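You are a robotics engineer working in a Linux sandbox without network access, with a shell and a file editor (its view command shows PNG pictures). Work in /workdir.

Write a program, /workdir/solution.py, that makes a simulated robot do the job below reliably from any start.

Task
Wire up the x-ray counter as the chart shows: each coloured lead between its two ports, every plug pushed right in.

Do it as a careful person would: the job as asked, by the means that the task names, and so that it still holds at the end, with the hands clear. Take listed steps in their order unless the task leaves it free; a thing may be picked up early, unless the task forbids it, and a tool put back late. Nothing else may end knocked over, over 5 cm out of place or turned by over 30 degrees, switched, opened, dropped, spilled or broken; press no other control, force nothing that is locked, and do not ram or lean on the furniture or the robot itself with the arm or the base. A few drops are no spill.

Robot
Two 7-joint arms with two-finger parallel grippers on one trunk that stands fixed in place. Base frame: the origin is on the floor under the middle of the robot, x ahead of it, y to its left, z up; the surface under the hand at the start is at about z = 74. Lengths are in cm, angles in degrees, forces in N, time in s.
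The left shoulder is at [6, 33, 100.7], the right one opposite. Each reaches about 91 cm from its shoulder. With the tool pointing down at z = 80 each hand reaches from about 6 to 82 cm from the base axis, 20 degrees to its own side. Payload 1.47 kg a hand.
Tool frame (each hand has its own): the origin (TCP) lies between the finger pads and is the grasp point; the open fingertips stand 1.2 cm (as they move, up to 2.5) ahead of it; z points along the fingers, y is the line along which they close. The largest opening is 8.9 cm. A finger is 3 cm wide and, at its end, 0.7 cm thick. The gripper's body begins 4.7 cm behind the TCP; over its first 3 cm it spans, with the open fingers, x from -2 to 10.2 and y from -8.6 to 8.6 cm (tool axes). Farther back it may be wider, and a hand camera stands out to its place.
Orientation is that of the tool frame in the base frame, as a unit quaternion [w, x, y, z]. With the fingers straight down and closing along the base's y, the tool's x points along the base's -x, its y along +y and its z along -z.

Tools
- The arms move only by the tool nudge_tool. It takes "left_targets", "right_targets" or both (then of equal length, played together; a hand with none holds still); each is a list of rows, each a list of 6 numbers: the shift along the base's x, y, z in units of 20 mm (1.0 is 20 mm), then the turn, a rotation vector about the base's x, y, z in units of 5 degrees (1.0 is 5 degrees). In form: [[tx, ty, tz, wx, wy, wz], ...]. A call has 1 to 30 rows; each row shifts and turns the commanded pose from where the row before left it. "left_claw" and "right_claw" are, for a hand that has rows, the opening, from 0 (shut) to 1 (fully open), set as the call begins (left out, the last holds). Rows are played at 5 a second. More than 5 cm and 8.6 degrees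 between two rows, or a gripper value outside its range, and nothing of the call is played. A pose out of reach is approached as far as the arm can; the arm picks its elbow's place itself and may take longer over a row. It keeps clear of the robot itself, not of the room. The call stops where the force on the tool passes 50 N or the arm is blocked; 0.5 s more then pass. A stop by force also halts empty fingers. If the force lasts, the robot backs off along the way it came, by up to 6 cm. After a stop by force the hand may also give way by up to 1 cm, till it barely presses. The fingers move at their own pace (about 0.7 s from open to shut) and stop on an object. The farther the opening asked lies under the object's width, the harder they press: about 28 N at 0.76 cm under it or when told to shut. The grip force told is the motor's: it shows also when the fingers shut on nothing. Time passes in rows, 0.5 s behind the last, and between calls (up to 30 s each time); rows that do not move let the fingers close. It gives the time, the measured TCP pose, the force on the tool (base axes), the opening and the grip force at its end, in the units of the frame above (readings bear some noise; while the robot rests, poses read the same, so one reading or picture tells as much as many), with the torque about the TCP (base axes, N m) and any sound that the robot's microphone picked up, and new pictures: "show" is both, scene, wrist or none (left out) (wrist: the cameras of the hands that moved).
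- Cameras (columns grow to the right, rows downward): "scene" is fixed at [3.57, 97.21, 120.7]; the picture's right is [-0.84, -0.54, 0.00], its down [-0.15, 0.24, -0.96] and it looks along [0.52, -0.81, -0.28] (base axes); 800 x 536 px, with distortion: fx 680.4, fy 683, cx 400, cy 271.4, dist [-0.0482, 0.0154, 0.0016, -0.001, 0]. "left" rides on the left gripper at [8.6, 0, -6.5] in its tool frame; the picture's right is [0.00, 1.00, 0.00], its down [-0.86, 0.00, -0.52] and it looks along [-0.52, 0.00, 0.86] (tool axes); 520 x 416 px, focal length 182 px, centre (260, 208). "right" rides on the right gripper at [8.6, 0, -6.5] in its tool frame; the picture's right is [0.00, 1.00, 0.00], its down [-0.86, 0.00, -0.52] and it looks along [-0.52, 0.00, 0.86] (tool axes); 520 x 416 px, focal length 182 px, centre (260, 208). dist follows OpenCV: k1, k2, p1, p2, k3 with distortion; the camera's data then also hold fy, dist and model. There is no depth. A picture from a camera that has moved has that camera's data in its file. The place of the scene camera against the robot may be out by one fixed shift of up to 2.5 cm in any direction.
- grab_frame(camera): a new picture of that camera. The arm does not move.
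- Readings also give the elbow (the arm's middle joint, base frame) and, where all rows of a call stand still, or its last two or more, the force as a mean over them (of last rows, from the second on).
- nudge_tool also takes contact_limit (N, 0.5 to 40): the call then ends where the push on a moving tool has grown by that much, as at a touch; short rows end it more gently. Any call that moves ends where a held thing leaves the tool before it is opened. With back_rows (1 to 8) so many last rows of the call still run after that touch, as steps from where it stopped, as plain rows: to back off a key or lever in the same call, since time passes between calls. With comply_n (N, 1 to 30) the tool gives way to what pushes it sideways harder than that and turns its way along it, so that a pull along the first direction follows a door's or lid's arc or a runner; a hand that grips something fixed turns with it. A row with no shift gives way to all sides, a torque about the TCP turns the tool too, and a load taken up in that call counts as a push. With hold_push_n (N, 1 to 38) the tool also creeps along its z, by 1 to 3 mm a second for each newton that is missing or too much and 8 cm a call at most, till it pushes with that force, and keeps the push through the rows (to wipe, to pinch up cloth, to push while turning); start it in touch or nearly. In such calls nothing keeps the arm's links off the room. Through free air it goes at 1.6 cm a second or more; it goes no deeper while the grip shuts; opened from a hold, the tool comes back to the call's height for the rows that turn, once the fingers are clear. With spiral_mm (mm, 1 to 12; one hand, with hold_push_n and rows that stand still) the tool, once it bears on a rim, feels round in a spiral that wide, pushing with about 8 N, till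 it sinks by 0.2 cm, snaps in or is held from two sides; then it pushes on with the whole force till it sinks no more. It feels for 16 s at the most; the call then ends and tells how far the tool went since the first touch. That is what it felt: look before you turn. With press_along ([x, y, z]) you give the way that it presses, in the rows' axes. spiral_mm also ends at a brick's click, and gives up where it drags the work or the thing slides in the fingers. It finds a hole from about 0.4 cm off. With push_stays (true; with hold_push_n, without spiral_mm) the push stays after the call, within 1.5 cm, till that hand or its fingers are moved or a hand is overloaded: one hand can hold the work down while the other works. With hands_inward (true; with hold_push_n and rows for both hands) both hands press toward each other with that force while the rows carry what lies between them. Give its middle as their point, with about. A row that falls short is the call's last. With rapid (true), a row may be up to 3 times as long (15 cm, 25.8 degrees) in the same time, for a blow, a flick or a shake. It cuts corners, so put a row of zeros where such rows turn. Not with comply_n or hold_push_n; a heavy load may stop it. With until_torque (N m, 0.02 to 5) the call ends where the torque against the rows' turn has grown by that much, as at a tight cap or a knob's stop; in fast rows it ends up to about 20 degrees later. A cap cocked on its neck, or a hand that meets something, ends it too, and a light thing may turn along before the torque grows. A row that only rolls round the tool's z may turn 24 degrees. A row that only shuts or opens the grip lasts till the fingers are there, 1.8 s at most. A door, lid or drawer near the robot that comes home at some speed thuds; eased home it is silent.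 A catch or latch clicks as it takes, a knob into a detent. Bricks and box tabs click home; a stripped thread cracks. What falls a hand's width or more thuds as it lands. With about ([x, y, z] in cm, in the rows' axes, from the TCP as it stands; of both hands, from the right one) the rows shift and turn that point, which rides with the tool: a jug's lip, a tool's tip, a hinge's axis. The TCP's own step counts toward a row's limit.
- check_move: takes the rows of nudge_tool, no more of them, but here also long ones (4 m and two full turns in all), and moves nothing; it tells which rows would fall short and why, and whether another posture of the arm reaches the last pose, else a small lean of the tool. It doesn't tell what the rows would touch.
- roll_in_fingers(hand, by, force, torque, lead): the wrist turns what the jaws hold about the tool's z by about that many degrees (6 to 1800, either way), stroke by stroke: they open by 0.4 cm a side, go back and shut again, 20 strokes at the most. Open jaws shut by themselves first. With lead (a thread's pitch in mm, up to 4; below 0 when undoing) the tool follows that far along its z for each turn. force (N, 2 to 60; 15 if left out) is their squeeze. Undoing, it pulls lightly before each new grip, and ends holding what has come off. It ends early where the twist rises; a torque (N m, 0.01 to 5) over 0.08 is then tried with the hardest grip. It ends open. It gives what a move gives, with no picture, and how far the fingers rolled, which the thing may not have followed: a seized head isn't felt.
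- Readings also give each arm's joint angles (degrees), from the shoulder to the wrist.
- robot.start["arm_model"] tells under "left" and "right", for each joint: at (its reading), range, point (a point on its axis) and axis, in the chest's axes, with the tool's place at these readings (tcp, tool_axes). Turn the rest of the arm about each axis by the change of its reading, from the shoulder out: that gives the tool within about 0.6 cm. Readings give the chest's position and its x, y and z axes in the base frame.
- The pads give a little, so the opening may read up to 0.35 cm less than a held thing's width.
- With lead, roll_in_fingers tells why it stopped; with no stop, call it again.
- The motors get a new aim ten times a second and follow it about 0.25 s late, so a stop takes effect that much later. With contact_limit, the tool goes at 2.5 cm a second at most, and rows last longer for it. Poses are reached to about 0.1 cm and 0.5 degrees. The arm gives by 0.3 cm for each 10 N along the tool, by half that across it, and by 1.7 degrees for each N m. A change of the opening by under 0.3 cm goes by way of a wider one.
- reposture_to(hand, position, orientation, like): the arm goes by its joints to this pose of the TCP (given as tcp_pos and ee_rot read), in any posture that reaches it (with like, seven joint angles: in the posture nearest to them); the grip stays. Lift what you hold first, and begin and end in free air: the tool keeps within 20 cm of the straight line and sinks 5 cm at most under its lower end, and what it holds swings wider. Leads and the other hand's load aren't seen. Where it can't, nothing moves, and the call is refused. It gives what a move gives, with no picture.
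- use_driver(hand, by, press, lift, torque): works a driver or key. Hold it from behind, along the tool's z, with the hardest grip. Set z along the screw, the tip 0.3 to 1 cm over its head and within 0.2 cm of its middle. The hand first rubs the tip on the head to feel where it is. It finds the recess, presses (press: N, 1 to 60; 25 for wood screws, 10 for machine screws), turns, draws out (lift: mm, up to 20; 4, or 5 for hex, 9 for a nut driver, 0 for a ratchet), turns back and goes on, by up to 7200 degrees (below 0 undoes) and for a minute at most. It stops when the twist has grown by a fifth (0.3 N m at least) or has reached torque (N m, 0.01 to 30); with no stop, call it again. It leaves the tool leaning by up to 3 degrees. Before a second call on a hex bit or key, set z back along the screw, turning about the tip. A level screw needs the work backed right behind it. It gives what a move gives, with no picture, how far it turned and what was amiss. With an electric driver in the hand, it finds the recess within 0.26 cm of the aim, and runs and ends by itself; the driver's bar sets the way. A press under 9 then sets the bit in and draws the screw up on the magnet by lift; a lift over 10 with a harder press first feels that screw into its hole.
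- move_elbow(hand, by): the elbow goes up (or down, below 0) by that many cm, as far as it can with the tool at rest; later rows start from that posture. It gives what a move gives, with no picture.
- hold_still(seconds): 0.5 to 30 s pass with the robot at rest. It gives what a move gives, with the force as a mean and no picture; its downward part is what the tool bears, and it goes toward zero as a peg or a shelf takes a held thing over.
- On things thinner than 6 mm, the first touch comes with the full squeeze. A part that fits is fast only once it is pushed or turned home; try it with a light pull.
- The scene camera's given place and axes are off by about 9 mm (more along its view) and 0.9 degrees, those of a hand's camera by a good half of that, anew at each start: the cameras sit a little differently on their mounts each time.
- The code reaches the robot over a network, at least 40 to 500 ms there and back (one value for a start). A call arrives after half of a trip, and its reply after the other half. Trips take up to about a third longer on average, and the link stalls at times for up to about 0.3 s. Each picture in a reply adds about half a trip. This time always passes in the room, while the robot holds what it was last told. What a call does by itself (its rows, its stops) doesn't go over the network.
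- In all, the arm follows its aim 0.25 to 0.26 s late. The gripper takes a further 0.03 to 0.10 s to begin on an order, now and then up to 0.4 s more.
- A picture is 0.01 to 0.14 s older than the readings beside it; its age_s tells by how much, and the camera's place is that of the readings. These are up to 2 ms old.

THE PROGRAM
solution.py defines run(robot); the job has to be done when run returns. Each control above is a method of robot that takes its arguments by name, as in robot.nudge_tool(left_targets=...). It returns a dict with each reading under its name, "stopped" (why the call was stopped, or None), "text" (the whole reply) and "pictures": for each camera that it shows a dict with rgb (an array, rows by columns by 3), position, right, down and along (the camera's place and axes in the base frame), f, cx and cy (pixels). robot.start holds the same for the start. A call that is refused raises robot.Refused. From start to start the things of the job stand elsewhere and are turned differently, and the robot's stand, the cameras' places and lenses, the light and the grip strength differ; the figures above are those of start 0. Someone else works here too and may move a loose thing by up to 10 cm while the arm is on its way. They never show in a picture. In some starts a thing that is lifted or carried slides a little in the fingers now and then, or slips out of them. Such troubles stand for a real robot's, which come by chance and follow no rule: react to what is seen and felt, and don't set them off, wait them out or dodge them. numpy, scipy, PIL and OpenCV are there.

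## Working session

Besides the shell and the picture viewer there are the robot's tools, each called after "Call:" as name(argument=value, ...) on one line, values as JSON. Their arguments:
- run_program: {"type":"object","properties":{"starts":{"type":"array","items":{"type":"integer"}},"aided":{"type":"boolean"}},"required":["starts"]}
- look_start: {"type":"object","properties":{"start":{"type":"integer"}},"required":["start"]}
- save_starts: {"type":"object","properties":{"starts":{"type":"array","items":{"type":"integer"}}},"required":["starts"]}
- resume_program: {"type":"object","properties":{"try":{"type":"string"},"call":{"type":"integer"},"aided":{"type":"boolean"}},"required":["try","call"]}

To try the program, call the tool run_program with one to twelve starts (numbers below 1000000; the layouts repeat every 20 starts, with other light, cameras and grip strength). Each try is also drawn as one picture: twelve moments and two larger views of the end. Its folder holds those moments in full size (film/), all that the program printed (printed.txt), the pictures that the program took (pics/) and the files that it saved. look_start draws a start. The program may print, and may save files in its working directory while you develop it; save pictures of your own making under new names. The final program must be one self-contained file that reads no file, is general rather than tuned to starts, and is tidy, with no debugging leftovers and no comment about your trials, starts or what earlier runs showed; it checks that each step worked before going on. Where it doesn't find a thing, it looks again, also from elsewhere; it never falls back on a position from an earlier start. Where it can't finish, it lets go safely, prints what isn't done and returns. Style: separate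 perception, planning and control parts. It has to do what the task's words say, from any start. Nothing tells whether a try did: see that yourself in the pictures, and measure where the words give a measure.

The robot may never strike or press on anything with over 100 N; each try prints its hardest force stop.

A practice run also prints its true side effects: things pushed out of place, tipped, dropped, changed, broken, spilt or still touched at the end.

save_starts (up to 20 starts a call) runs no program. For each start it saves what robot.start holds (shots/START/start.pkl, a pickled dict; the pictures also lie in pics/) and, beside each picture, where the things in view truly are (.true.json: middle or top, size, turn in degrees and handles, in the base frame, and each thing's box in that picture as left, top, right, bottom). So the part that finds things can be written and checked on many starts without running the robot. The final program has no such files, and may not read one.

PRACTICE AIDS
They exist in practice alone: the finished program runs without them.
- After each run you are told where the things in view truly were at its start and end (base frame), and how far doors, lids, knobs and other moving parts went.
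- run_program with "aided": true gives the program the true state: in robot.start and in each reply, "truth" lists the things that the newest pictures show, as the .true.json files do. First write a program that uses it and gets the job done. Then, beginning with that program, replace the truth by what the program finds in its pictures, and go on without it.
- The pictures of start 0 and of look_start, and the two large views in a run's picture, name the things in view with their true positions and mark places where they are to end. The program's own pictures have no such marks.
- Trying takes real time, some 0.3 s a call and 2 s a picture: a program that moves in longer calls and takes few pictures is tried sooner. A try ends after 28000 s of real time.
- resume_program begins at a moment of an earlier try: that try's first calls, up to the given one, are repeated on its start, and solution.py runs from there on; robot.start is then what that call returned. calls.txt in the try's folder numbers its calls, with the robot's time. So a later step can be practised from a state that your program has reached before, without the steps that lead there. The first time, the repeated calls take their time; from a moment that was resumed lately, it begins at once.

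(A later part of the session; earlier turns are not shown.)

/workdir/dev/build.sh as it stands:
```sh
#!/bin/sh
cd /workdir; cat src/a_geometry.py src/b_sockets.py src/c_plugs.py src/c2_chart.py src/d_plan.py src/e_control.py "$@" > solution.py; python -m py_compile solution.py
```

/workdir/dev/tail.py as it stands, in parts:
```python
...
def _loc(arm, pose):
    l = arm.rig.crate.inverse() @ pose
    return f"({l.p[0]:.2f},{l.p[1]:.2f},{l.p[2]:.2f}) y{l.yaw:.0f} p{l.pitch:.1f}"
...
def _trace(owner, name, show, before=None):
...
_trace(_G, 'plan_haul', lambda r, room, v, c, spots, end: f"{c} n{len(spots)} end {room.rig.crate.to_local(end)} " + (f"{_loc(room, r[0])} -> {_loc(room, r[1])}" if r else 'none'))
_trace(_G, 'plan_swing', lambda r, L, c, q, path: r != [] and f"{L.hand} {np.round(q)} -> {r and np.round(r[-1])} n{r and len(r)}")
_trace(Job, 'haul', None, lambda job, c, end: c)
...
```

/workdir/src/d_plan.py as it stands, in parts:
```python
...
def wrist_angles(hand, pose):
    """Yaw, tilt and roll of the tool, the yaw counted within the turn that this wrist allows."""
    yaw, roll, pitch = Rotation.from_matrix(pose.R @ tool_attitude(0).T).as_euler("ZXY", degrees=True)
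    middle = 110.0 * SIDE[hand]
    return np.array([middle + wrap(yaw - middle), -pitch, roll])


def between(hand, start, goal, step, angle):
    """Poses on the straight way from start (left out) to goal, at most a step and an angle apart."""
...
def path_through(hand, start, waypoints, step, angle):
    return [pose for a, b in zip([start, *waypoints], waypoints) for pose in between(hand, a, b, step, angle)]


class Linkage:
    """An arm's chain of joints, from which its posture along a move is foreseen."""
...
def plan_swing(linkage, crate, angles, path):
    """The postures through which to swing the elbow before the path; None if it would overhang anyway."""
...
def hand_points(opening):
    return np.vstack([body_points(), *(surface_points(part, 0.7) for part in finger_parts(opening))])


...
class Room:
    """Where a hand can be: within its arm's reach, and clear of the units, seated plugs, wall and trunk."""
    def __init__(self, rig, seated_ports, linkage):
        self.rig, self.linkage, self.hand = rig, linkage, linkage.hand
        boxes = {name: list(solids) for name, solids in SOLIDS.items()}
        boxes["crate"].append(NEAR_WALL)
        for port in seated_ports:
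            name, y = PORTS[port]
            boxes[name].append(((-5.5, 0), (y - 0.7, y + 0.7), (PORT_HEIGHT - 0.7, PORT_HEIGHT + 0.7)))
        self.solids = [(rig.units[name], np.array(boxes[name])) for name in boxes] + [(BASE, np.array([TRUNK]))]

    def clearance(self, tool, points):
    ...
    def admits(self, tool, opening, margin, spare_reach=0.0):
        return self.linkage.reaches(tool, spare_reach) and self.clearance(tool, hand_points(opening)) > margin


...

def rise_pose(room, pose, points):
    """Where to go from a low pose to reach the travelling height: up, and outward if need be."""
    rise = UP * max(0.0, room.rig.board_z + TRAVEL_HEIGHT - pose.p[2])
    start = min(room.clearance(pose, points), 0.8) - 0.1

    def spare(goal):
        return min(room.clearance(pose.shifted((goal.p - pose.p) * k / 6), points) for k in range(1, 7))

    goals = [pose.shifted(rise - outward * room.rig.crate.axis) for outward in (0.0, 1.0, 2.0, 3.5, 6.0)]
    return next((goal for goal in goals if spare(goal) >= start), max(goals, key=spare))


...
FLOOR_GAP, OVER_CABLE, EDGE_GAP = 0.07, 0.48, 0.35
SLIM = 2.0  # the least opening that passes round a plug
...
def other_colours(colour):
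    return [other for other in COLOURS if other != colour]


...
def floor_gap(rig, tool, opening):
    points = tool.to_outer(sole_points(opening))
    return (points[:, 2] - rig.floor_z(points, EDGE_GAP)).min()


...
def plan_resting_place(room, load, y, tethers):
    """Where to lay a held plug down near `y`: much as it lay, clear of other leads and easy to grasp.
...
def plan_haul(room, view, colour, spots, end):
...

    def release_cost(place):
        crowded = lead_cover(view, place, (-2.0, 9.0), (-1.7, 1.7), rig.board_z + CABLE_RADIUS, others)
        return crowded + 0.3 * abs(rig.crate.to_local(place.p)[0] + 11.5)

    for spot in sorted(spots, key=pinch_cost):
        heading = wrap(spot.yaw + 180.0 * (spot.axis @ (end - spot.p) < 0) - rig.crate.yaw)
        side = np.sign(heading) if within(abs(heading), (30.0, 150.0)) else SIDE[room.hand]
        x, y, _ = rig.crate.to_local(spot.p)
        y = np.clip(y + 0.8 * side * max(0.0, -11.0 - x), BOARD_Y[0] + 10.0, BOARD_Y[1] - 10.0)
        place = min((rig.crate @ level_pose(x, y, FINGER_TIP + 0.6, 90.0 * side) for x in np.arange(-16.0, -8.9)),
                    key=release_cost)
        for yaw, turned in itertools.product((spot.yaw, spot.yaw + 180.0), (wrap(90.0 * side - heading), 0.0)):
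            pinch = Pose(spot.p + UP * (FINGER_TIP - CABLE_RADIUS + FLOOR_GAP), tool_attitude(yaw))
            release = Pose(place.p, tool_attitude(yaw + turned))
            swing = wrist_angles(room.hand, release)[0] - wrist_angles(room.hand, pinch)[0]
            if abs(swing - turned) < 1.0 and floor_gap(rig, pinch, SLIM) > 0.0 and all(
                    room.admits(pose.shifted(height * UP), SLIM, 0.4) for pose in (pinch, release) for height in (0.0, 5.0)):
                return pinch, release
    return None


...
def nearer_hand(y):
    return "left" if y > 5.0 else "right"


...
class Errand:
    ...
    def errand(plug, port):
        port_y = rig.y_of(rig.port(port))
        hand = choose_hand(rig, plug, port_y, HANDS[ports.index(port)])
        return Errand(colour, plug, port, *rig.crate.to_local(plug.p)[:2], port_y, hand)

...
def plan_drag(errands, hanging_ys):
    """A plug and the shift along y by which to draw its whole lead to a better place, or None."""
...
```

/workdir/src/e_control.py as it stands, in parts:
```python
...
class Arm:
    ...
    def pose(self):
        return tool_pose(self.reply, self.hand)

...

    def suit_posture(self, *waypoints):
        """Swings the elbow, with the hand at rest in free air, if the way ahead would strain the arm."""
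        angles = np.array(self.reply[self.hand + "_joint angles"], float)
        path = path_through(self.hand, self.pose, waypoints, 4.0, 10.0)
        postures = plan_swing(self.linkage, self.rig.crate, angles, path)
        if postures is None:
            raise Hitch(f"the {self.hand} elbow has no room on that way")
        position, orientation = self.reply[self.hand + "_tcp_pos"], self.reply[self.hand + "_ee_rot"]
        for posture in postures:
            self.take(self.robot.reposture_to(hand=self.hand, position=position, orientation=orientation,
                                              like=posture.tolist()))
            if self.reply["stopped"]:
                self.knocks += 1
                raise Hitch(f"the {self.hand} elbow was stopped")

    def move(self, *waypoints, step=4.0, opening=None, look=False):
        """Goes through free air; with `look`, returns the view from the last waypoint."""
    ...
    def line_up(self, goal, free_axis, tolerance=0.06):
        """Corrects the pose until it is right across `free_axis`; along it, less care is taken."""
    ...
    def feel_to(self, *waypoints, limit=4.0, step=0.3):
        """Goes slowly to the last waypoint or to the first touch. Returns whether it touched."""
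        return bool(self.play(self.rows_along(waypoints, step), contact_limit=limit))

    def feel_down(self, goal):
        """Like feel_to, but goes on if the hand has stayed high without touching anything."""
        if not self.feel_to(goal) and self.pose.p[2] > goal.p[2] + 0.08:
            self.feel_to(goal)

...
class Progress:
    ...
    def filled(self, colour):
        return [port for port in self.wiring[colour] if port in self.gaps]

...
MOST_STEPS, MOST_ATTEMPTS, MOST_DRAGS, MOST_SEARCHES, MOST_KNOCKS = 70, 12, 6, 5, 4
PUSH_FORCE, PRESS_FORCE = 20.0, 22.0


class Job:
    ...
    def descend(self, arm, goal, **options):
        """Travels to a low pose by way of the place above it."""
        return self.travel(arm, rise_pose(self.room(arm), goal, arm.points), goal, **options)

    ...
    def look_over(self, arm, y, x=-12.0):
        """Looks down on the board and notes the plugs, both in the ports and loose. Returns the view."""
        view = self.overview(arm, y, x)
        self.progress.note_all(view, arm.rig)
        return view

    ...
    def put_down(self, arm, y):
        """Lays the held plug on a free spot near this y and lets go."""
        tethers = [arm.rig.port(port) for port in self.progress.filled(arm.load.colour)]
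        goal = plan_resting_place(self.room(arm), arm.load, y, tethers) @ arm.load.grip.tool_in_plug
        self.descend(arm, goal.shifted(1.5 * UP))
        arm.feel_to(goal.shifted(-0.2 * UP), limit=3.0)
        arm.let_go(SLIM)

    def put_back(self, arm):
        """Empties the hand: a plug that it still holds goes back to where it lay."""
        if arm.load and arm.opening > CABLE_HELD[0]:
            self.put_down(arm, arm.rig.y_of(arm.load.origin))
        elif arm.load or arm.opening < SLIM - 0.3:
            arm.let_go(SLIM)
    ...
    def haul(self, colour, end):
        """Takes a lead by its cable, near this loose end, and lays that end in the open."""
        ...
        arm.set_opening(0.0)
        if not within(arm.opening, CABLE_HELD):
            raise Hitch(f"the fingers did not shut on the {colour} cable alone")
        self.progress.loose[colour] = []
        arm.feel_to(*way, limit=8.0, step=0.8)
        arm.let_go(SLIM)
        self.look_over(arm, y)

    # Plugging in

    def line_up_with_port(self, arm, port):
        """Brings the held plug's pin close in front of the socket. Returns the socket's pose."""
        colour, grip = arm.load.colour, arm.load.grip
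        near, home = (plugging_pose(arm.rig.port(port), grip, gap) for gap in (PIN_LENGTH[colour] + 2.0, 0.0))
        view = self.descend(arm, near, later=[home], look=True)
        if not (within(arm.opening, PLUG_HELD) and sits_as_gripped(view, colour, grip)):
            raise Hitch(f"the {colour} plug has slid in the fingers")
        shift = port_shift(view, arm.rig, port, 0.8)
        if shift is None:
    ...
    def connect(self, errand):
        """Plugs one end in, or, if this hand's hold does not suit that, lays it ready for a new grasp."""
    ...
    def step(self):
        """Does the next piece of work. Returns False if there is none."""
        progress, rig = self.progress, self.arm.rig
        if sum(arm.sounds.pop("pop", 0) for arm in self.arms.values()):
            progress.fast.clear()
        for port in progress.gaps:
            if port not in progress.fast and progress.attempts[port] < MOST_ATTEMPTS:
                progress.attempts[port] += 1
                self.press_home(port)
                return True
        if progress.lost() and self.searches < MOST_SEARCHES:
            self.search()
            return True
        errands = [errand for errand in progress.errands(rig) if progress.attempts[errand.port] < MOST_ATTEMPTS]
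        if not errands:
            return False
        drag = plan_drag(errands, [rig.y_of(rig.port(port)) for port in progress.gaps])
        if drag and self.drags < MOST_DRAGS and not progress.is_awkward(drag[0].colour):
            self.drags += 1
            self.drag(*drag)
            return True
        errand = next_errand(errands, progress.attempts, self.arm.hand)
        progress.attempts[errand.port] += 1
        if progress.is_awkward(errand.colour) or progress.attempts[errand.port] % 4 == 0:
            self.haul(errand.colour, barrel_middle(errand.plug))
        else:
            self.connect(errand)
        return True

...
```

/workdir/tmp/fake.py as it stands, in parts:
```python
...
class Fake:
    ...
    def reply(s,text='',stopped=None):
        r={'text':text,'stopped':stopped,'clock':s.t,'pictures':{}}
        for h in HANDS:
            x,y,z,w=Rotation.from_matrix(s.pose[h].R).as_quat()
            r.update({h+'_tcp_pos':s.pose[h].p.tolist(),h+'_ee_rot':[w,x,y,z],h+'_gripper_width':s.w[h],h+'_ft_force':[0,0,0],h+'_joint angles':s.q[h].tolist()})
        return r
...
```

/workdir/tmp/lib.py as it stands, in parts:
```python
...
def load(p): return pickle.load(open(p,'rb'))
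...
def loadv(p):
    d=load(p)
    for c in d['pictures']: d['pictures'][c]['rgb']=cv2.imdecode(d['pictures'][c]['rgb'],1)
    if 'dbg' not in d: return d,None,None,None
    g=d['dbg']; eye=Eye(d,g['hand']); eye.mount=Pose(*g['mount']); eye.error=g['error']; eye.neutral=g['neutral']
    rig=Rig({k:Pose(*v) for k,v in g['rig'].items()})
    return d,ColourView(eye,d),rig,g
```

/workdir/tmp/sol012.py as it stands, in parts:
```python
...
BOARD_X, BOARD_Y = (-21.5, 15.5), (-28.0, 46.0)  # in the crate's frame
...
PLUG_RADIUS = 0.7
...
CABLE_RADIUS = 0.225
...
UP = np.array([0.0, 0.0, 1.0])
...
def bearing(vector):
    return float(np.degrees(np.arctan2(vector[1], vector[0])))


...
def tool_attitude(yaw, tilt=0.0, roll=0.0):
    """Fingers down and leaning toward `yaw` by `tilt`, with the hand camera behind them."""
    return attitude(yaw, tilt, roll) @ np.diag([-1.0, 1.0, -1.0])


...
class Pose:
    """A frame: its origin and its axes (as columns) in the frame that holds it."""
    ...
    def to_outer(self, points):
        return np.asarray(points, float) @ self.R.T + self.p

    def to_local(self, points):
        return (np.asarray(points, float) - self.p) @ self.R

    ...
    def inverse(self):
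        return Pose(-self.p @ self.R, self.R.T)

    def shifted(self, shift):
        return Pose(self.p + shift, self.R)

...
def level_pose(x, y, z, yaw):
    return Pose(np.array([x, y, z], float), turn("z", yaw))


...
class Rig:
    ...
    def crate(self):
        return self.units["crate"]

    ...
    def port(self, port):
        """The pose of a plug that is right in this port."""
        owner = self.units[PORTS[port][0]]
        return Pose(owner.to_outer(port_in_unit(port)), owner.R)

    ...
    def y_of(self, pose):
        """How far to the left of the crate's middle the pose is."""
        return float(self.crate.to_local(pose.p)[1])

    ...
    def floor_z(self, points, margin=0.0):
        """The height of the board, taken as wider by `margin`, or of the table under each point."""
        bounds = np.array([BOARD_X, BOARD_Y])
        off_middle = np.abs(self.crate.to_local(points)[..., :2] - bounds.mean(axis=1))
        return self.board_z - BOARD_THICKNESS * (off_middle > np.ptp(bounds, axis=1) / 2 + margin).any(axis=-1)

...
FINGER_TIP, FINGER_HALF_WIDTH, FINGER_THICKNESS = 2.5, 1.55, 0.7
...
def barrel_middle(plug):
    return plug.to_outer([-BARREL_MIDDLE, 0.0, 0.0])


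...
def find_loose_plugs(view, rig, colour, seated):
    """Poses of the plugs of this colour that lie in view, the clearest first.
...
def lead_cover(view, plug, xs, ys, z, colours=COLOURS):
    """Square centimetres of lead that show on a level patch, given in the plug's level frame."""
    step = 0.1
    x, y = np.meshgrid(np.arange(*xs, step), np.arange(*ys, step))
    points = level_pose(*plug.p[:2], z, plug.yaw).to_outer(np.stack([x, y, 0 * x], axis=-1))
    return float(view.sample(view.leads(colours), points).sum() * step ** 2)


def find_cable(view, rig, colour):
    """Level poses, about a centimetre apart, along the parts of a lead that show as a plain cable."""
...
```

View /workdir/tmp/a.png

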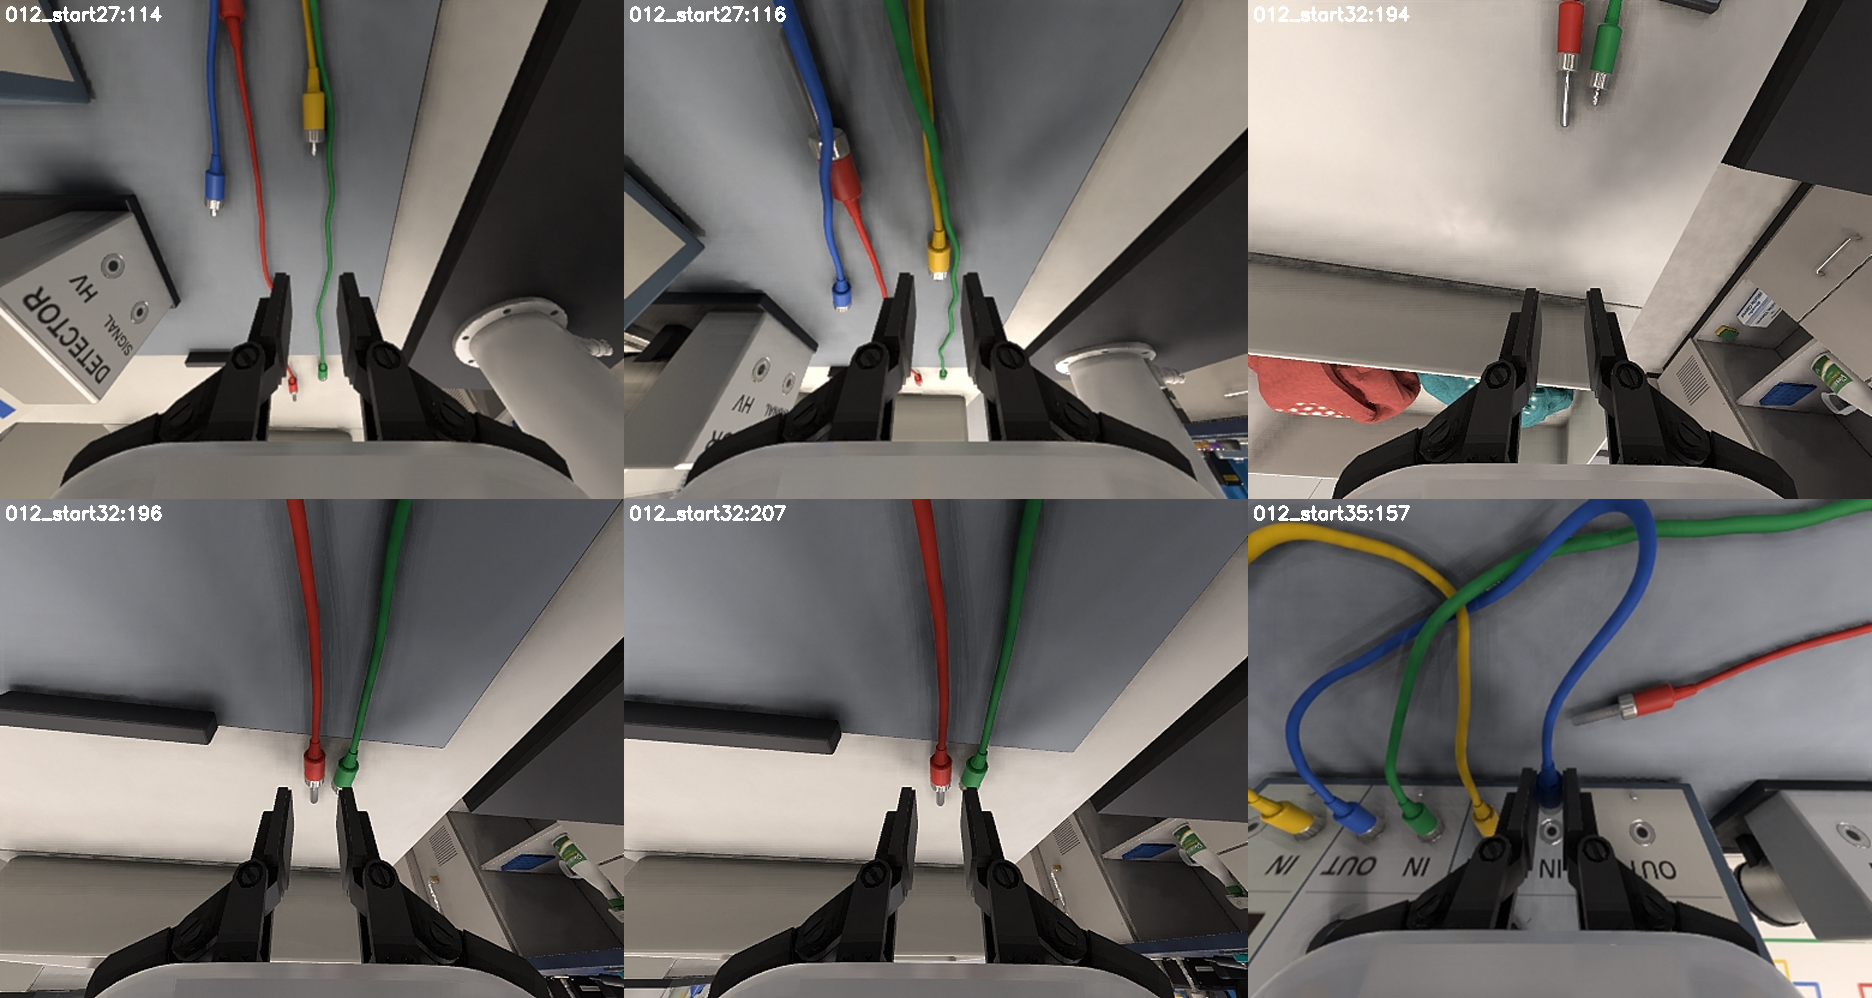

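```bash
cd /workdir && cat src/c_plugs.py; grep -n 'plan_swing' runs/012_start22/log.txt | cut -c1-140 | head -20
```

```text
# ----------------------------------------------------------------------------------------------
# Perception: plugs
# ----------------------------------------------------------------------------------------------

# Typical (log red/green, log blue/green) of each lead, counted from that of the board.
CHROMA = {"red": (1.1, -0.15), "green": (-0.8, -0.62), "blue": (-0.33, 0.55), "yellow": (0.25, -1.3)}
# Profiles (distance behind the shoulder, radius) of a plug's barrel, boot and cable as they show.
COLOURED_PIECES = (((0.8, 0.65), (2.67, 0.65), (2.82, 0.52)),
                   ((2.8, 0.4), (4.0, 0.28)),
                   ((4.0, 0.21), (6.5, 0.21)))
COLLAR = ((0.0, 0.62), (0.8, 0.62))
SWELL = 0.3  # pixels by which blur widens a coloured outline
CABLE_SWING = ((4.9, 0.6), (7.0, 1.2))
BARREL_MIDDLE = (COLLAR_END + BARREL_END) / 2
RING = np.stack([np.cos(np.radians(np.arange(0, 360, 15))), np.sin(np.radians(np.arange(0, 360, 15)))], 1)
NORMALS = np.stack([np.cos(np.radians(np.arange(0, 360, 10))), np.sin(np.radians(np.arange(0, 360, 10)))])


def chroma(rgb):
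    log = np.log(cv2.GaussianBlur(rgb, (0, 0), 0.6) + 6.0)
    return np.stack([log[..., 0] - log[..., 1], log[..., 2] - log[..., 1]], axis=-1)


def board_chroma(view, crate):
    x, y = np.meshgrid(np.arange(-18, -3, 0.5), np.arange(-10, 25, 0.5))
    samples = view.sample(chroma(view.rgb), crate.to_outer(np.stack([x, y, 0 * x], -1)), (np.nan,) * 2)
    return np.nanmedian(samples.reshape(-1, 2), axis=0)


def colour_strengths(tint):
    """For each lead colour: about 1 where the tint is that colour, 0 where it is grey or another."""
    ways = np.array([CHROMA[colour] for colour in COLOURS], np.float32)
    lengths = np.linalg.norm(ways, axis=1)
    along = tint @ (ways / lengths[:, None]).T
    nearest = along.argmax(axis=-1)
    return {colour: np.where(nearest == k, along[..., k] / lengths[k], 0.0).astype(np.float32)
            for k, colour in enumerate(COLOURS)}


class ColourView(View):
    """A view that also knows which pixels show a lead and which show the hand's own fingers."""

    def __init__(self, eye, reply):
        super().__init__(eye, reply)
        self.strength = colour_strengths(chroma(self.rgb) - eye.neutral)
        self.hand = np.zeros(self.grey.shape, np.uint8)
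        for part in finger_parts(self.opening) + body_parts()[:1]:
            pixels = np.clip(self.project(self.tool.to_outer(part)), -2000, 2000)
            if (pixels > -2000).all():
                cv2.fillConvexPoly(self.hand, cv2.convexHull(np.round(pixels).astype(np.int32)), 1)

    def leads(self, colours=COLOURS):
        return np.any([self.strength[colour] > 0.55 for colour in colours], axis=0)


def piece_distance(view, camera, plug, pixels, profile):
    """Signed pixel distance from the outline of a convex piece; `profile` lists (setback, radius)."""
    points = np.vstack([np.c_[np.full(len(RING), -setback), radius * RING] for setback, radius in profile])
    outline = view.project(plug.to_outer(points), camera)
    way = outline[-len(RING):].mean(axis=0) - outline[:len(RING)].mean(axis=0)
    normals = turn("z", bearing(way))[:2, :2] @ NORMALS
    return (pixels @ normals - (outline @ normals).max(axis=0)).max(axis=1)


class Silhouette:
    """The coloured pixels round a plug in one view, to be compared with those of a plug's pose."""

    def __init__(self, view, colour, plug, whole=False):
        self.view, self.camera = view, view.camera()
        middle = plug.to_outer([-BARREL_MIDDLE, 0, 0])
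        centre = view.project(middle)
        self.scale = view.f / max(self.camera.to_local(middle)[2], 3.0)
        reach = int(2.5 * self.scale)
        offsets = np.stack(np.meshgrid(*[np.arange(-reach, reach + 1, 1 + reach // 45)] * 2), -1).reshape(-1, 2)
        pixels = np.round(centre).astype(int) + offsets[np.linalg.norm(offsets, axis=1) <= reach]
        pixels = pixels[view.in_picture(pixels)]
        others = ndimage.binary_dilation(view.leads([c for c in COLOURS if c != colour]))
        pixels = pixels[~(others | (view.hand > 0))[pixels[:, 1], pixels[:, 0]]]
        if not whole and len(pixels):
            cable = piece_distance(view, self.camera, plug, pixels, CABLE_SWING)
            pixels = pixels[(cable > 0) & (self.distance(plug, pixels) < 0.45 * self.scale)]
        self.pixels = pixels.astype(float)
        strength = view.strength[colour][pixels[:, 1], pixels[:, 0]]
        full = np.median(strength[strength > 0.5]) if (strength > 0.5).any() else 1.0
        self.seen = np.clip((strength / full - 0.15) / 0.5, 0, 1)

    def distance(self, plug, pixels):
        def piece(profile):
            return piece_distance(self.view, self.camera, plug, pixels, profile)

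        distance = np.min([piece(profile) for profile in COLOURED_PIECES], axis=0)
        if plug.to_local(self.camera.p)[0] > -COLLAR_END:
            distance = np.maximum(distance, -piece(COLLAR))
        return distance

    def misses(self, plug, swell=SWELL):
        if not len(self.pixels):
            return np.zeros(0)
        return 0.5 - 0.5 * np.tanh(self.distance(plug, self.pixels) - swell) - self.seen

    def agreement(self, plug):
        """Overlap over union of the seen and the expected outline; 0 if too little is in view."""
        expected = self.misses(plug) + self.seen
        if expected.sum() < 1.2 * self.scale ** 2:
            return 0.0
        return float(np.minimum(expected, self.seen).sum() / np.maximum(expected, self.seen).sum())


def plug_at(middle, yaw, pitch=0.0):
    axes = attitude(yaw, pitch)
    return Pose(np.asarray(middle, float) + BARREL_MIDDLE * axes[:, 0], axes)


def barrel_middle(plug):
    return plug.to_outer([-BARREL_MIDDLE, 0.0, 0.0])


def fit_outline(views, colour, build, first, sigmas, rounds=2):
    """Fits the values from which `build` makes a plug's pose, each held near `first` by its sigma.

    Returns the pose and its agreement with each view.
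    """
    first, sigmas = np.r_[first, SWELL], np.r_[sigmas, 0.3]
    values = first
    for _ in range(rounds):
        shapes = [Silhouette(view, colour, build(values)) for view in views]

        def cost(v):
            return np.concatenate([*(shape.misses(build(v), v[-1]) for shape in shapes),
                                   0.5 * (v - first) / sigmas])

        values = least_squares(cost, values, loss="soft_l1", f_scale=0.5, x_scale=np.minimum(sigmas, 5),
                               max_nfev=15, ftol=1e-4).x
    return build(values), [shape.agreement(build(values)) for shape in shapes]


def fit_plug(views, colour, guess, flat):
    """A plug's pose from its outline: lying flat at the guess's height, or freely in space."""
    middle = barrel_middle(guess)
    if flat:
        return fit_outline(views, colour, lambda v: plug_at([v[0], v[1], middle[2]], v[2]),
                           [*middle[:2], guess.yaw], [2.0, 2.0, 30.0])
    return fit_outline(views, colour, lambda v: plug_at(v[:3], v[3], v[4]),
                       [*middle, guess.yaw, guess.pitch], [2.0, 2.0, 1.0, 30.0, 10.0])


def find_loose_plugs(view, rig, colour, seated):
    """Poses of the plugs of this colour that lie in view, the clearest first.

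    `seated` lists the ports in which this colour is plugged.
    """
    mask = (view.strength[colour] > 0.55) & (view.hand == 0)
    for port in seated:
        rim = rig.port(port).to_outer(corners((0.0, -3.2), (-0.9, 0.9), (-0.9, 0.9)))
        hull = cv2.convexHull(np.round(np.clip(view.project(rim), -2000, 2000)).astype(np.int32))
        mask &= cv2.fillConvexPoly(np.zeros_like(view.hand), hull, 1) == 0
    mask |= small_gaps(mask)
    rows, columns = np.indices(mask.shape)
    places, depth = view.on_level(np.stack([columns, rows], axis=-1), rig.board_z + PLUG_RADIUS)
    local = rig.crate.to_local(places)
    in_reach = (local[..., 0] > -30) & (local[..., 0] < 8) & (local[..., 1] > -42) & (local[..., 1] < 66)
    radius = ndimage.distance_transform_edt(mask) * depth / view.f
    labels, count = ndimage.label((radius > 0.42) & in_reach & (depth < 60))
    found = []
    for label in range(1, count + 1):
        blob = (labels == label) & (radius > 0.85 * radius[labels == label].max())
        if not 0.5 < radius[blob].max() < 1.5:
            continue
        pixel = [columns[blob].mean(), rows[blob].mean()]
        middle = view.on_level(pixel, rig.floor_z(places[blob].mean(axis=0)) + PLUG_RADIUS)[0]
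        shape = Silhouette(view, colour, plug_at(middle, 0.0), whole=True)
        yaws = np.arange(0.0, 360.0, 15.0)
        yaw = yaws[np.argmax([shape.agreement(plug_at(middle, yaw)) for yaw in yaws])]
        fits = [fit_plug([view], colour, plug_at(middle, yaw + flip), flat=True)[0] for flip in (0, 180)]
        plug = max(fits, key=shape.agreement)
        if shape.agreement(plug) > 0.5 and not rig.covers(barrel_middle(plug)) and all(
                np.linalg.norm(barrel_middle(plug) - barrel_middle(other)) > 1.0 for other, _ in found):
            found.append((plug, shape.agreement(plug)))
    return [plug for plug, _ in sorted(found, key=lambda item: -item[1])]


def small_gaps(mask):
    """The pinholes that highlights leave in a mask."""
    labels, _ = ndimage.label(~mask)
    return (np.bincount(labels.ravel()) < 25)[labels] & ~mask


def fit_loose_plug(views, colour, guess, floor):
    """A loose plug's pose from several views, the first from above; None if they do not agree.

    The plug may lie flat, or be raised and tilted by a cable.
    """
    sight = views[0].camera().p - barrel_middle(guess)
    guesses = [guess.shifted(sight * height / sight[2]) for height in np.arange(0.0, 5.0, 0.7)]
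    start = max(guesses, key=lambda pose: Silhouette(views[1], colour, pose).agreement(pose))
    plug, agreements = fit_plug(views, colour, start, flat=False)
    x, y, z = barrel_middle(plug)
    if abs(plug.pitch) < 2.0 and z < floor + PLUG_RADIUS + 0.12:
        plug, agreements = fit_plug(views, colour, plug_at([x, y, floor + PLUG_RADIUS], plug.yaw), flat=True)
    return plug if sorted(agreements)[-2] > 0.65 and agreements[-1] > 0.5 else None


def sits_as_gripped(view, colour, grip):
    """Whether the plug in the fingers shows where the grip says it is."""
    def build(v):
        return view.tool @ Grip(*v[:3]).plug_in_tool.shifted([0.0, v[3], 0.0])

    values = [grip.setback, grip.height, grip.tilt, 0.0]
    plug, (agreement,) = fit_outline([view], colour, build, values, [0.3, 0.15, 5.0, 0.1], rounds=3)
    seen = Grip.between(view.tool, plug)
    moved = view.project(barrel_middle(plug))[1] - view.project(barrel_middle(build(values)))[1]
    return (agreement > 0.7 and abs(moved) < 2.2 and abs(seen.tilt - grip.tilt) < 9.0
            and abs(seen.setback - grip.setback) < 0.45)


def shows_port(view, socket):
    """Whether a plug in this socket would show well enough to be measured."""
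    ends = socket.to_outer(corners((0.0, -BOOT_END), (-1.0, 1.0), (0.0,)))
    pixels = np.round(view.project(ends)).astype(int)
    sight = view.camera().p - socket.p
    return (view.in_picture(pixels, 4).all() and not view.hand[pixels[:, 1], pixels[:, 0]].any()
            and np.linalg.norm(sight) < 36.0 and unit(sight)[2] > 0.7)


def plug_gap(view, colour, socket):
    """How far the plug in this socket is from being right in; None if there is none."""
    def build(v):
        return socket @ Pose(np.array([-v[0], v[1], 0.0]), attitude(0.0, v[2]))

    guesses = [[gap, 0.0, 0.0] for gap in np.arange(0.0, PIN_LENGTH[colour], 0.6)]
    first = max(guesses, key=lambda v: Silhouette(view, colour, build(v)).agreement(build(v)))
    plug, (agreement,) = fit_outline([view], colour, build, first, [1.0, 0.3, 2.0])
    gap = -socket.to_local(plug.p)[0]
    return gap if agreement > 0.6 and gap < PIN_LENGTH[colour] + 0.2 else None


def lead_cover(view, plug, xs, ys, z, colours=COLOURS):
    """Square centimetres of lead that show on a level patch, given in the plug's level frame."""
    step = 0.1
    x, y = np.meshgrid(np.arange(*xs, step), np.arange(*ys, step))
    points = level_pose(*plug.p[:2], z, plug.yaw).to_outer(np.stack([x, y, 0 * x], axis=-1))
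    return float(view.sample(view.leads(colours), points).sum() * step ** 2)


def find_cable(view, rig, colour):
    """Level poses, about a centimetre apart, along the parts of a lead that show as a plain cable."""
    x, y = np.meshgrid(np.arange(-26.0, -2.0, 0.12), np.arange(-36.0, 62.0, 0.12))
    grid = rig.crate.to_outer(np.stack([x, y, np.full_like(x, CABLE_RADIUS)], axis=-1))
    near_camera = np.linalg.norm((grid - view.camera().p)[..., :2], axis=-1) < 24.0
    points = grid[near_camera & (view.sample(view.leads([colour]) & (view.hand == 0), grid) > 0.5)]
    spots = []
    for point in points[np.unique(np.round(points), axis=0, return_index=True)[1]]:
        near = points[np.linalg.norm(points - point, axis=1) < 1.5]
        middle = near.mean(axis=0)
        spreads, ways = np.linalg.eigh((near - middle)[:, :2].T @ (near - middle)[:, :2] / len(near))
        if spreads[1] > 0.7 ** 2 and spreads[0] < 0.24 ** 2:
            spots.append(level_pose(*middle[:2], rig.floor_z(middle) + CABLE_RADIUS, bearing(ways[:, 1])))
    return spots
11:# plan_swing right [  58.  -12.  -17.  133.  -11.   52. -134.] -> [  41.  -11.   -1.  133.   -7.   51. -137.] n1
325:# plan_swing right [ 21.  29.  42. 105. -27.  71. -14.] -> [ 40.  23.  21. 106. -17.  67. -21.] n1
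```

```bash
cd /workdir && cp -r src src_012 && python - <<'E'
import re
p='src/d_plan.py'; s=open(p).read()
s=s.replace('''        self.rig, self.linkage, self.hand = rig, linkage, linkage.hand
        boxes =''','''        self.rig, self.linkage, self.hand = rig, linkage, linkage.hand
        self.hanging_ys = [rig.y_of(rig.port(port)) for port in seated_ports]
        boxes =''')
s=s.replace('''def rise_pose(room, pose, points):''','''def is_open_way(room, start, goal, points):
    """Whether a hand can keep low on the straight way: past no unit and no cable that hangs from a port."""
    low, high = sorted(map(room.rig.y_of, (start, goal)))
    return (not any(low - 8.0 < y < high + 8.0 for y in room.hanging_ys)
            and all(room.clearance(pose, points) > 0.3 for pose in between(room.hand, start, goal, 1.5, 7.0)))


def rise_pose(room, pose, points):''')
s=s.replace('''        x, y, _ = rig.crate.to_local(spot.p)
        y = np.clip(y + 0.8 * side * max(0.0, -11.0 - x), BOARD_Y[0] + 10.0, BOARD_Y[1] - 10.0)
        place = min((rig.crate @ level_pose(x, y, FINGER_TIP + 0.6, 90.0 * side) for x in np.arange(-16.0, -8.9)),
                    key=release_cost)
''','''        place = min((release_place(spot, side, x) for x in np.arange(-16.0, -8.9)), key=release_cost)
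''')
s=s.replace('''    def release_cost(place):
        crowded = lead_cover(view, place''','''    def release_place(spot, side, x):
        """An end that lies far from the pinch is towed: it would not follow a sideways move."""
        from_x, from_y, _ = rig.crate.to_local(spot.p)
        ahead = 0.8 * max(0.0, x - from_x) - np.clip(np.linalg.norm(spot.p - end) - 8.0, 0.0, 8.0)
        y = np.clip(from_y + side * ahead, BOARD_Y[0] + 10.0, BOARD_Y[1] - 10.0)
        return rig.crate @ level_pose(x, y, FINGER_TIP + 0.6, 90.0 * side)

    def release_cost(place):
        crowded = lead_cover(view, place''')
s=s.replace('''            if abs(swing - turned) < 1.0 and floor_gap(rig, pinch, SLIM) > 0.0 and all(
                    room.admits(pose.shifted(height * UP), SLIM, 0.4) for pose in (pinch, release) for height in (0.0, 5.0)):
                return pinch, release
    return None
''','''            poses = (pose.shifted(height * UP) for pose in (pinch, release) for height in (0.0, 5.0))
            if (abs(swing - turned) < 1.0 and floor_gap(rig, pinch, SLIM) > 0.0
                    and all(room.admits(pose, SLIM, 0.4) for pose in poses)):
                return pinch, release
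    return None


def list_rakes(rig, view, colour, spot, radius):
    """Ways to set the shut fingers down behind a lead, leaning over it, and draw it away from the panels."""
    outward = -spot.R[:, 1] @ rig.crate.axis
    way = np.sign(outward) * spot.R[:, 1]
    frame = level_pose(*spot.p[:2], rig.floor_z(spot.p) + CABLE_RADIUS, bearing(way))
    stroke = np.clip(rig.crate.to_local(spot.p)[0] + 10.0, 3.0, 7.0)
    swept = lead_cover(view, frame, (0.0, stroke + 1.0), (-2.0, 2.0), frame.p[2], other_colours(colour))
    for lean, sign in itertools.product((20.0, 30.0, 40.0), (1.0, -1.0)) if abs(outward) > 0.5 else ():
        behind = radius * (1.0 + 3.2 * np.sin(np.radians(lean))) + 0.2
        in_way = lead_cover(view, frame, (-behind - 1.5, -behind), (-1.7, 1.7), frame.p[2], other_colours(colour))
        axes = tool_attitude(frame.yaw + 90.0 * sign, 0.0, sign * lean)
        foot = frame.to_outer([-behind, 0.0, 2 * FLOOR_GAP - CABLE_RADIUS])
        landed = Pose(foot - axes @ [0.0, -sign * FINGER_THICKNESS, FINGER_TIP], axes)
        yield (swept + 10.0 * in_way + 0.05 * lean,
               (landed.shifted(-3.0 * axes[:, 2]), landed, landed.shifted((behind + stroke) * way)))


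def plan_rake(room, view, colour, plug):
    """The tool's poses for raking a plug out, by its barrel or its cable: above, behind it, and out; or None."""
    barrel = level_pose(*barrel_middle(plug), plug.yaw)
    spots = [(barrel, PLUG_RADIUS)] + [(spot, CABLE_RADIUS) for spot in find_cable(view, room.rig, colour)
                                       if 3.5 < np.linalg.norm(spot.p - barrel.p) < 11.0]
    rakes = [(cost + np.linalg.norm(spot.p - barrel.p), poses) for spot, radius in spots
             for cost, poses in list_rakes(room.rig, view, colour, spot, radius)]
    return next((poses for _, poses in sorted(rakes, key=lambda rake: rake[0])
                 if all(room.admits(pose, 0.0, 0.3) for pose in poses)), None)
''')
open(p,'w').write(s)

p='src/e_control.py'; s=open(p).read()
s=s.replace('''    def suit_posture(self, *waypoints):
        """Swings the elbow, with the hand at rest in free air, if the way ahead would strain the arm."""
        angles = np.array(self.reply[self.hand + "_joint angles"], float)
        path = path_through(self.hand, self.pose, waypoints, 4.0, 10.0)
        postures = plan_swing(self.linkage, self.rig.crate, angles, path)
''','''    def swing_for(self, *waypoints):
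        angles = np.array(self.reply[self.hand + "_joint angles"], float)
        path = path_through(self.hand, self.pose, waypoints, 4.0, 10.0)
        return plan_swing(self.linkage, self.rig.crate, angles, path)

    def suit_posture(self, *waypoints):
        """Swings the elbow, with the hand at rest in free air, if the way ahead would strain the arm."""
        postures = self.swing_for(*waypoints)
''')
s=s.replace('''        """Lays the held plug on a free spot near this y and lets go."""
        tethers = [arm.rig.port(port) for port in self.progress.filled(arm.load.colour)]
        goal = plan_resting_place(self.room(arm), arm.load, y, tethers) @ arm.load.grip.tool_in_plug
        self.descend(arm, goal.shifted(1.5 * UP))
''','''        """Lays the held plug on a free spot near this y and lets go.

        Where it can, the hand keeps low: a cable that is lifted turns over and rolls its far plug aside.
        """
        room, tethers = self.room(arm), [arm.rig.port(port) for port in self.progress.filled(arm.load.colour)]
        goal = plan_resting_place(room, arm.load, y, tethers) @ arm.load.grip.tool_in_plug
        above = goal.shifted(1.5 * UP)
        if is_open_way(room, arm.pose, above, arm.points) and arm.swing_for(above) == []:
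            arm.move(above, step=1.2)
        else:
            self.descend(arm, above)
''')
s=s.replace('''    # Plugging in

''','''    def rake(self, colour, plug):
        """Draws a plug out from the panels with the shut fingers. Returns False if there is no room for that."""
        y = self.arm.rig.y_of(plug)
        arm = self.arms[nearer_hand(y)]
        view = self.look_over(arm, y)
        plug = min(self.progress.loose[colour], key=lambda other: np.linalg.norm(other.p - plug.p), default=plug)
        poses = plan_rake(self.room(arm), view, colour, plug)
        if poses is None:
            return False
        above, behind, out = poses
        self.progress.fumbles[colour] = 0
        self.descend(arm, above, later=[behind, out], opening=0.0)
        arm.line_up(above, behind.R[:, 2], 0.12)
        arm.feel_down(behind)
        arm.feel_to(out, limit=8.0, step=0.5)
        self.look_over(arm, y)
        return True

    def lay_open(self, errand):
        """Moves a plug that cannot be grasped as it lies."""
        may_rake = errand.plug_x > NEAR_PANELS and self.progress.attempts[errand.port] <= MOST_ATTEMPTS // 2
        if not (may_rake and self.rake(errand.colour, errand.plug)):
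            self.haul(errand.colour, barrel_middle(errand.plug))

    # Plugging in

''')
s=s.replace('''            self.haul(errand.colour, barrel_middle(errand.plug))
        else:
            self.connect(errand)''','''            self.lay_open(errand)
        else:
            self.connect(errand)''')
s=s.replace("drag = plan_drag(errands, [rig.y_of(rig.port(port)) for port in progress.gaps])","drag = plan_drag(errands, self.room(self.arm).hanging_ys)")
s=s.replace('''PUSH_FORCE, PRESS_FORCE = 20.0, 22.0
''','''PUSH_FORCE, PRESS_FORCE = 20.0, 22.0
NEAR_PANELS = -7.0  # along the crate's x
''')
open(p,'w').write(s)

p='dev/tail.py'; s=open(p).read()
s=s.replace("_trace(_G, 'plan_swing'","""_trace(_G, 'plan_rake', lambda r, room, v, c, plug: f"{c} {_loc(room, plug)} " + (f"{_loc(room, r[1])} {wrist_angles(room.hand, r[1])} -> {_loc(room, r[2])}" if r else 'none'))
_trace(Job, 'rake', None, lambda job, c, plug: c)
_trace(_G, 'plan_swing'""")
open(p,'w').write(s)
E
cat tmp/lib.py
cat > tmp/t_rake.py <<'E'
exec(open('/workdir/tmp/lib.py').read())
import time
for run,n,st in (('012_start25',None,5),('012_start30',None,10)):
    L=open(f'runs/{run}/log.txt').read().split('\n')
    start=pickle.load(open(f'shots/{st}/start.pkl','rb'))
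    for i,l in enumerate(L):
        if l.startswith('===== haul'):
            n=[int(x.split()[0]) for x in L[i:] if 'PIC' in x][0]
            d,v,rig,g=loadv(f'runs/{run}/v{n:03d}.pkl')
            hand=d['dbg']['hand']
            room=Room(rig,d['dbg']['seated'],Linkage(start,hand))
            seated=[p for p in d['dbg']['seated'] if p=='ANALYSER IN']
            for plug in find_loose_plugs(v,rig,'blue',seated):
                if rig.y_of(plug)<5:
                    t=time.time(); r=plan_rake(room,v,'blue',plug)
                    loc=lambda p:np.round((rig.crate.inverse()@p).p,2)
                    print(run,n,hand,len(d['dbg']['seated']),loc(plug),round(plug.yaw-rig.crate.yaw), r and (loc(r[1]),np.round(wrist_angles(hand,r[1])),loc(r[2]),round(room.clearance(r[1],hand_points(0.0)),2)),round(time.time()-t,1))
E
python tmp/t_rake.py
```

```text
import pickle,sys,json,time,glob,os
for _n in ['a_geometry','b_sockets','c_plugs','c2_chart','d_plan','e_control']:
    if os.path.exists(f'/workdir/src/{_n}.py'): exec(compile(open(f'/workdir/src/{_n}.py').read(),f'/workdir/src/{_n}.py','exec'))
np.set_printoptions(precision=2,suppress=True,linewidth=200)
def load(p): return pickle.load(open(p,'rb'))
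def draw_plug(im,view,plug,z=1,col=(255,255,255)):
    for f,r in [((COLLAR_END,.7),(BARREL_END,.7)),((BARREL_END,.4),(BOOT_END,.28))]:
        pts=np.vstack([np.c_[np.full(len(RING),-s),rad*RING] for s,rad in (f,r)])
        px=np.clip((view.project(plug.to_outer(pts))+.5)*z-.5,-3000,3000)
        cv2.polylines(im,[cv2.convexHull(np.round(px*16).astype(np.int32))],True,col,1,cv2.LINE_AA,4)
def bgr(view,z=1): return cv2.resize(view.rgb[:,:,::-1].astype(np.uint8),None,fx=z,fy=z,interpolation=cv2.INTER_CUBIC)
def sheet(ims,cols,name='tmp/a.png'):
    ims=list(ims)
    while len(ims)%cols: ims.append(ims[0]*0)
    cv2.imwrite(name,np.vstack([np.hstack(ims[i:i+cols]) for i in range(0,len(ims),cols)]))
def calib007(s,h):
    d=load(f'shots/{s}/start.pkl'); eye=Eye(d,h); g=find_board([View(Eye(d,h),d) for h in HANDS])
    V=[View(eye,load(f'runs/007_start{s}/{h}{i}.pkl')) for i in range(4)]
    m=match_ports(V[0],'crate',g,4); m2=match_ports(V[0],'detector',m[0]@level_pose(0,30,0,0),4)
    rig=Rig({'crate':m[0],'detector':m2[0]}); S=[(V[0],{**m[1],**m2[1]})]
    for v in V[1:]:
        S.append((v,track_ports(v,rig,PORTS,1.2))); rig,e=calibrate(eye,rig,S)
    eye.neutral=board_chroma(V[0],rig.crate)
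    return eye,rig
def loadv(p):
    d=load(p)
    for c in d['pictures']: d['pictures'][c]['rgb']=cv2.imdecode(d['pictures'][c]['rgb'],1)
    if 'dbg' not in d: return d,None,None,None
    g=d['dbg']; eye=Eye(d,g['hand']); eye.mount=Pose(*g['mount']); eye.error=g['error']; eye.neutral=g['neutral']
    rig=Rig({k:Pose(*v) for k,v in g['rig'].items()})
    return d,ColourView(eye,d),rig,g
012_start25 79 right 1 [-3.42 -8.4   0.7 ] -77 (array([-5.13,  1.56,  2.73]), array([-90.,  -0.,  20.]), array([-10.2 ,   1.56,   2.73]), 1.19) 0.3
012_start25 93 right 1 [-6.13 -5.29  0.7 ] -58 (array([-10.45,   2.99,   2.73]), array([-47.,  -0.,  20.]), array([-13.15,   0.5 ,   2.73]), 5.07) 0.2
012_start25 238 right 7 [-2.47 -6.63  0.7 ] -45 (array([-9.05,  0.74,  2.73]), array([-57.,  -0.,  20.]), array([-12.12,  -1.28,   2.73]), 0.92) 0.2
012_start25 248 right 7 [-2.34 -6.54  0.7 ] -45 (array([-8.15, -0.28,  2.73]), array([-47.,   0.,  20.]), array([-10.83,  -2.78,   2.73]), 0.67) 0.2
012_start25 262 right 7 [-2.31 -6.52  0.7 ] -44 (array([-8.19, -0.21,  2.73]), array([-49.,   0.,  20.]), array([-10.96,  -2.61,   2.73]), 0.68) 0.3
012_start25 276 right 7 [-2.32 -6.55  0.7 ] -45 (array([-8.21, -0.22,  2.73]), array([-49.,  -0.,  20.]), array([-10.99,  -2.62,   2.73]), 0.71) 0.3
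012_start30 77 right 1 [-4.28 -8.31  0.7 ] -81 (array([-3.2 , -6.32,  2.66]), array([-81.,   0.,  30.]), array([-10.57,  -7.46,   2.66]), 0.6) 0.2
012_start30 84 right 1 [-4.28 -8.34  0.7 ] -81 (array([-3.19, -6.35,  2.66]), array([-81.,  -0.,  30.]), array([-10.57,  -7.48,   2.66]), 0.6) 0.1
012_start30 190 left 6 [-4.55 -8.33  0.7 ] -85 (array([-3.35, -6.41,  2.66]), array([ 95.,  -0., -30.]), array([-10.62,  -7.08,   2.66]), 0.59) 0.1
012_start30 222 right 7 [-4.24 -6.67  0.7 ] -72 (array([-7.91,  4.34,  2.73]), array([-56.,   0.,  20.]), array([-10.96,   2.3 ,   2.73]), 0.41) 0.5
012_start30 232 right 7 [-2.83 -7.77  0.7 ] -54 (array([-8.69,  1.74,  2.73]), array([-60.,  -0.,  20.]), array([-11.86,  -0.11,   2.73]), 0.53) 0.3
012_start30 246 right 7 [-3.13 -7.98  0.7 ] -56 (array([-8.7 ,  1.59,  2.73]), array([-56.,  -0.,  20.]), array([-11.75,  -0.47,   2.73]), 0.58) 0.3
012_start30 260 right 7 [-3.11 -7.97  0.7 ] -57 (array([-8.68,  1.58,  2.73]), array([-58.,   0.,  20.]), array([-11.78,  -0.39,   2.73]), 0.54) 0.3
```

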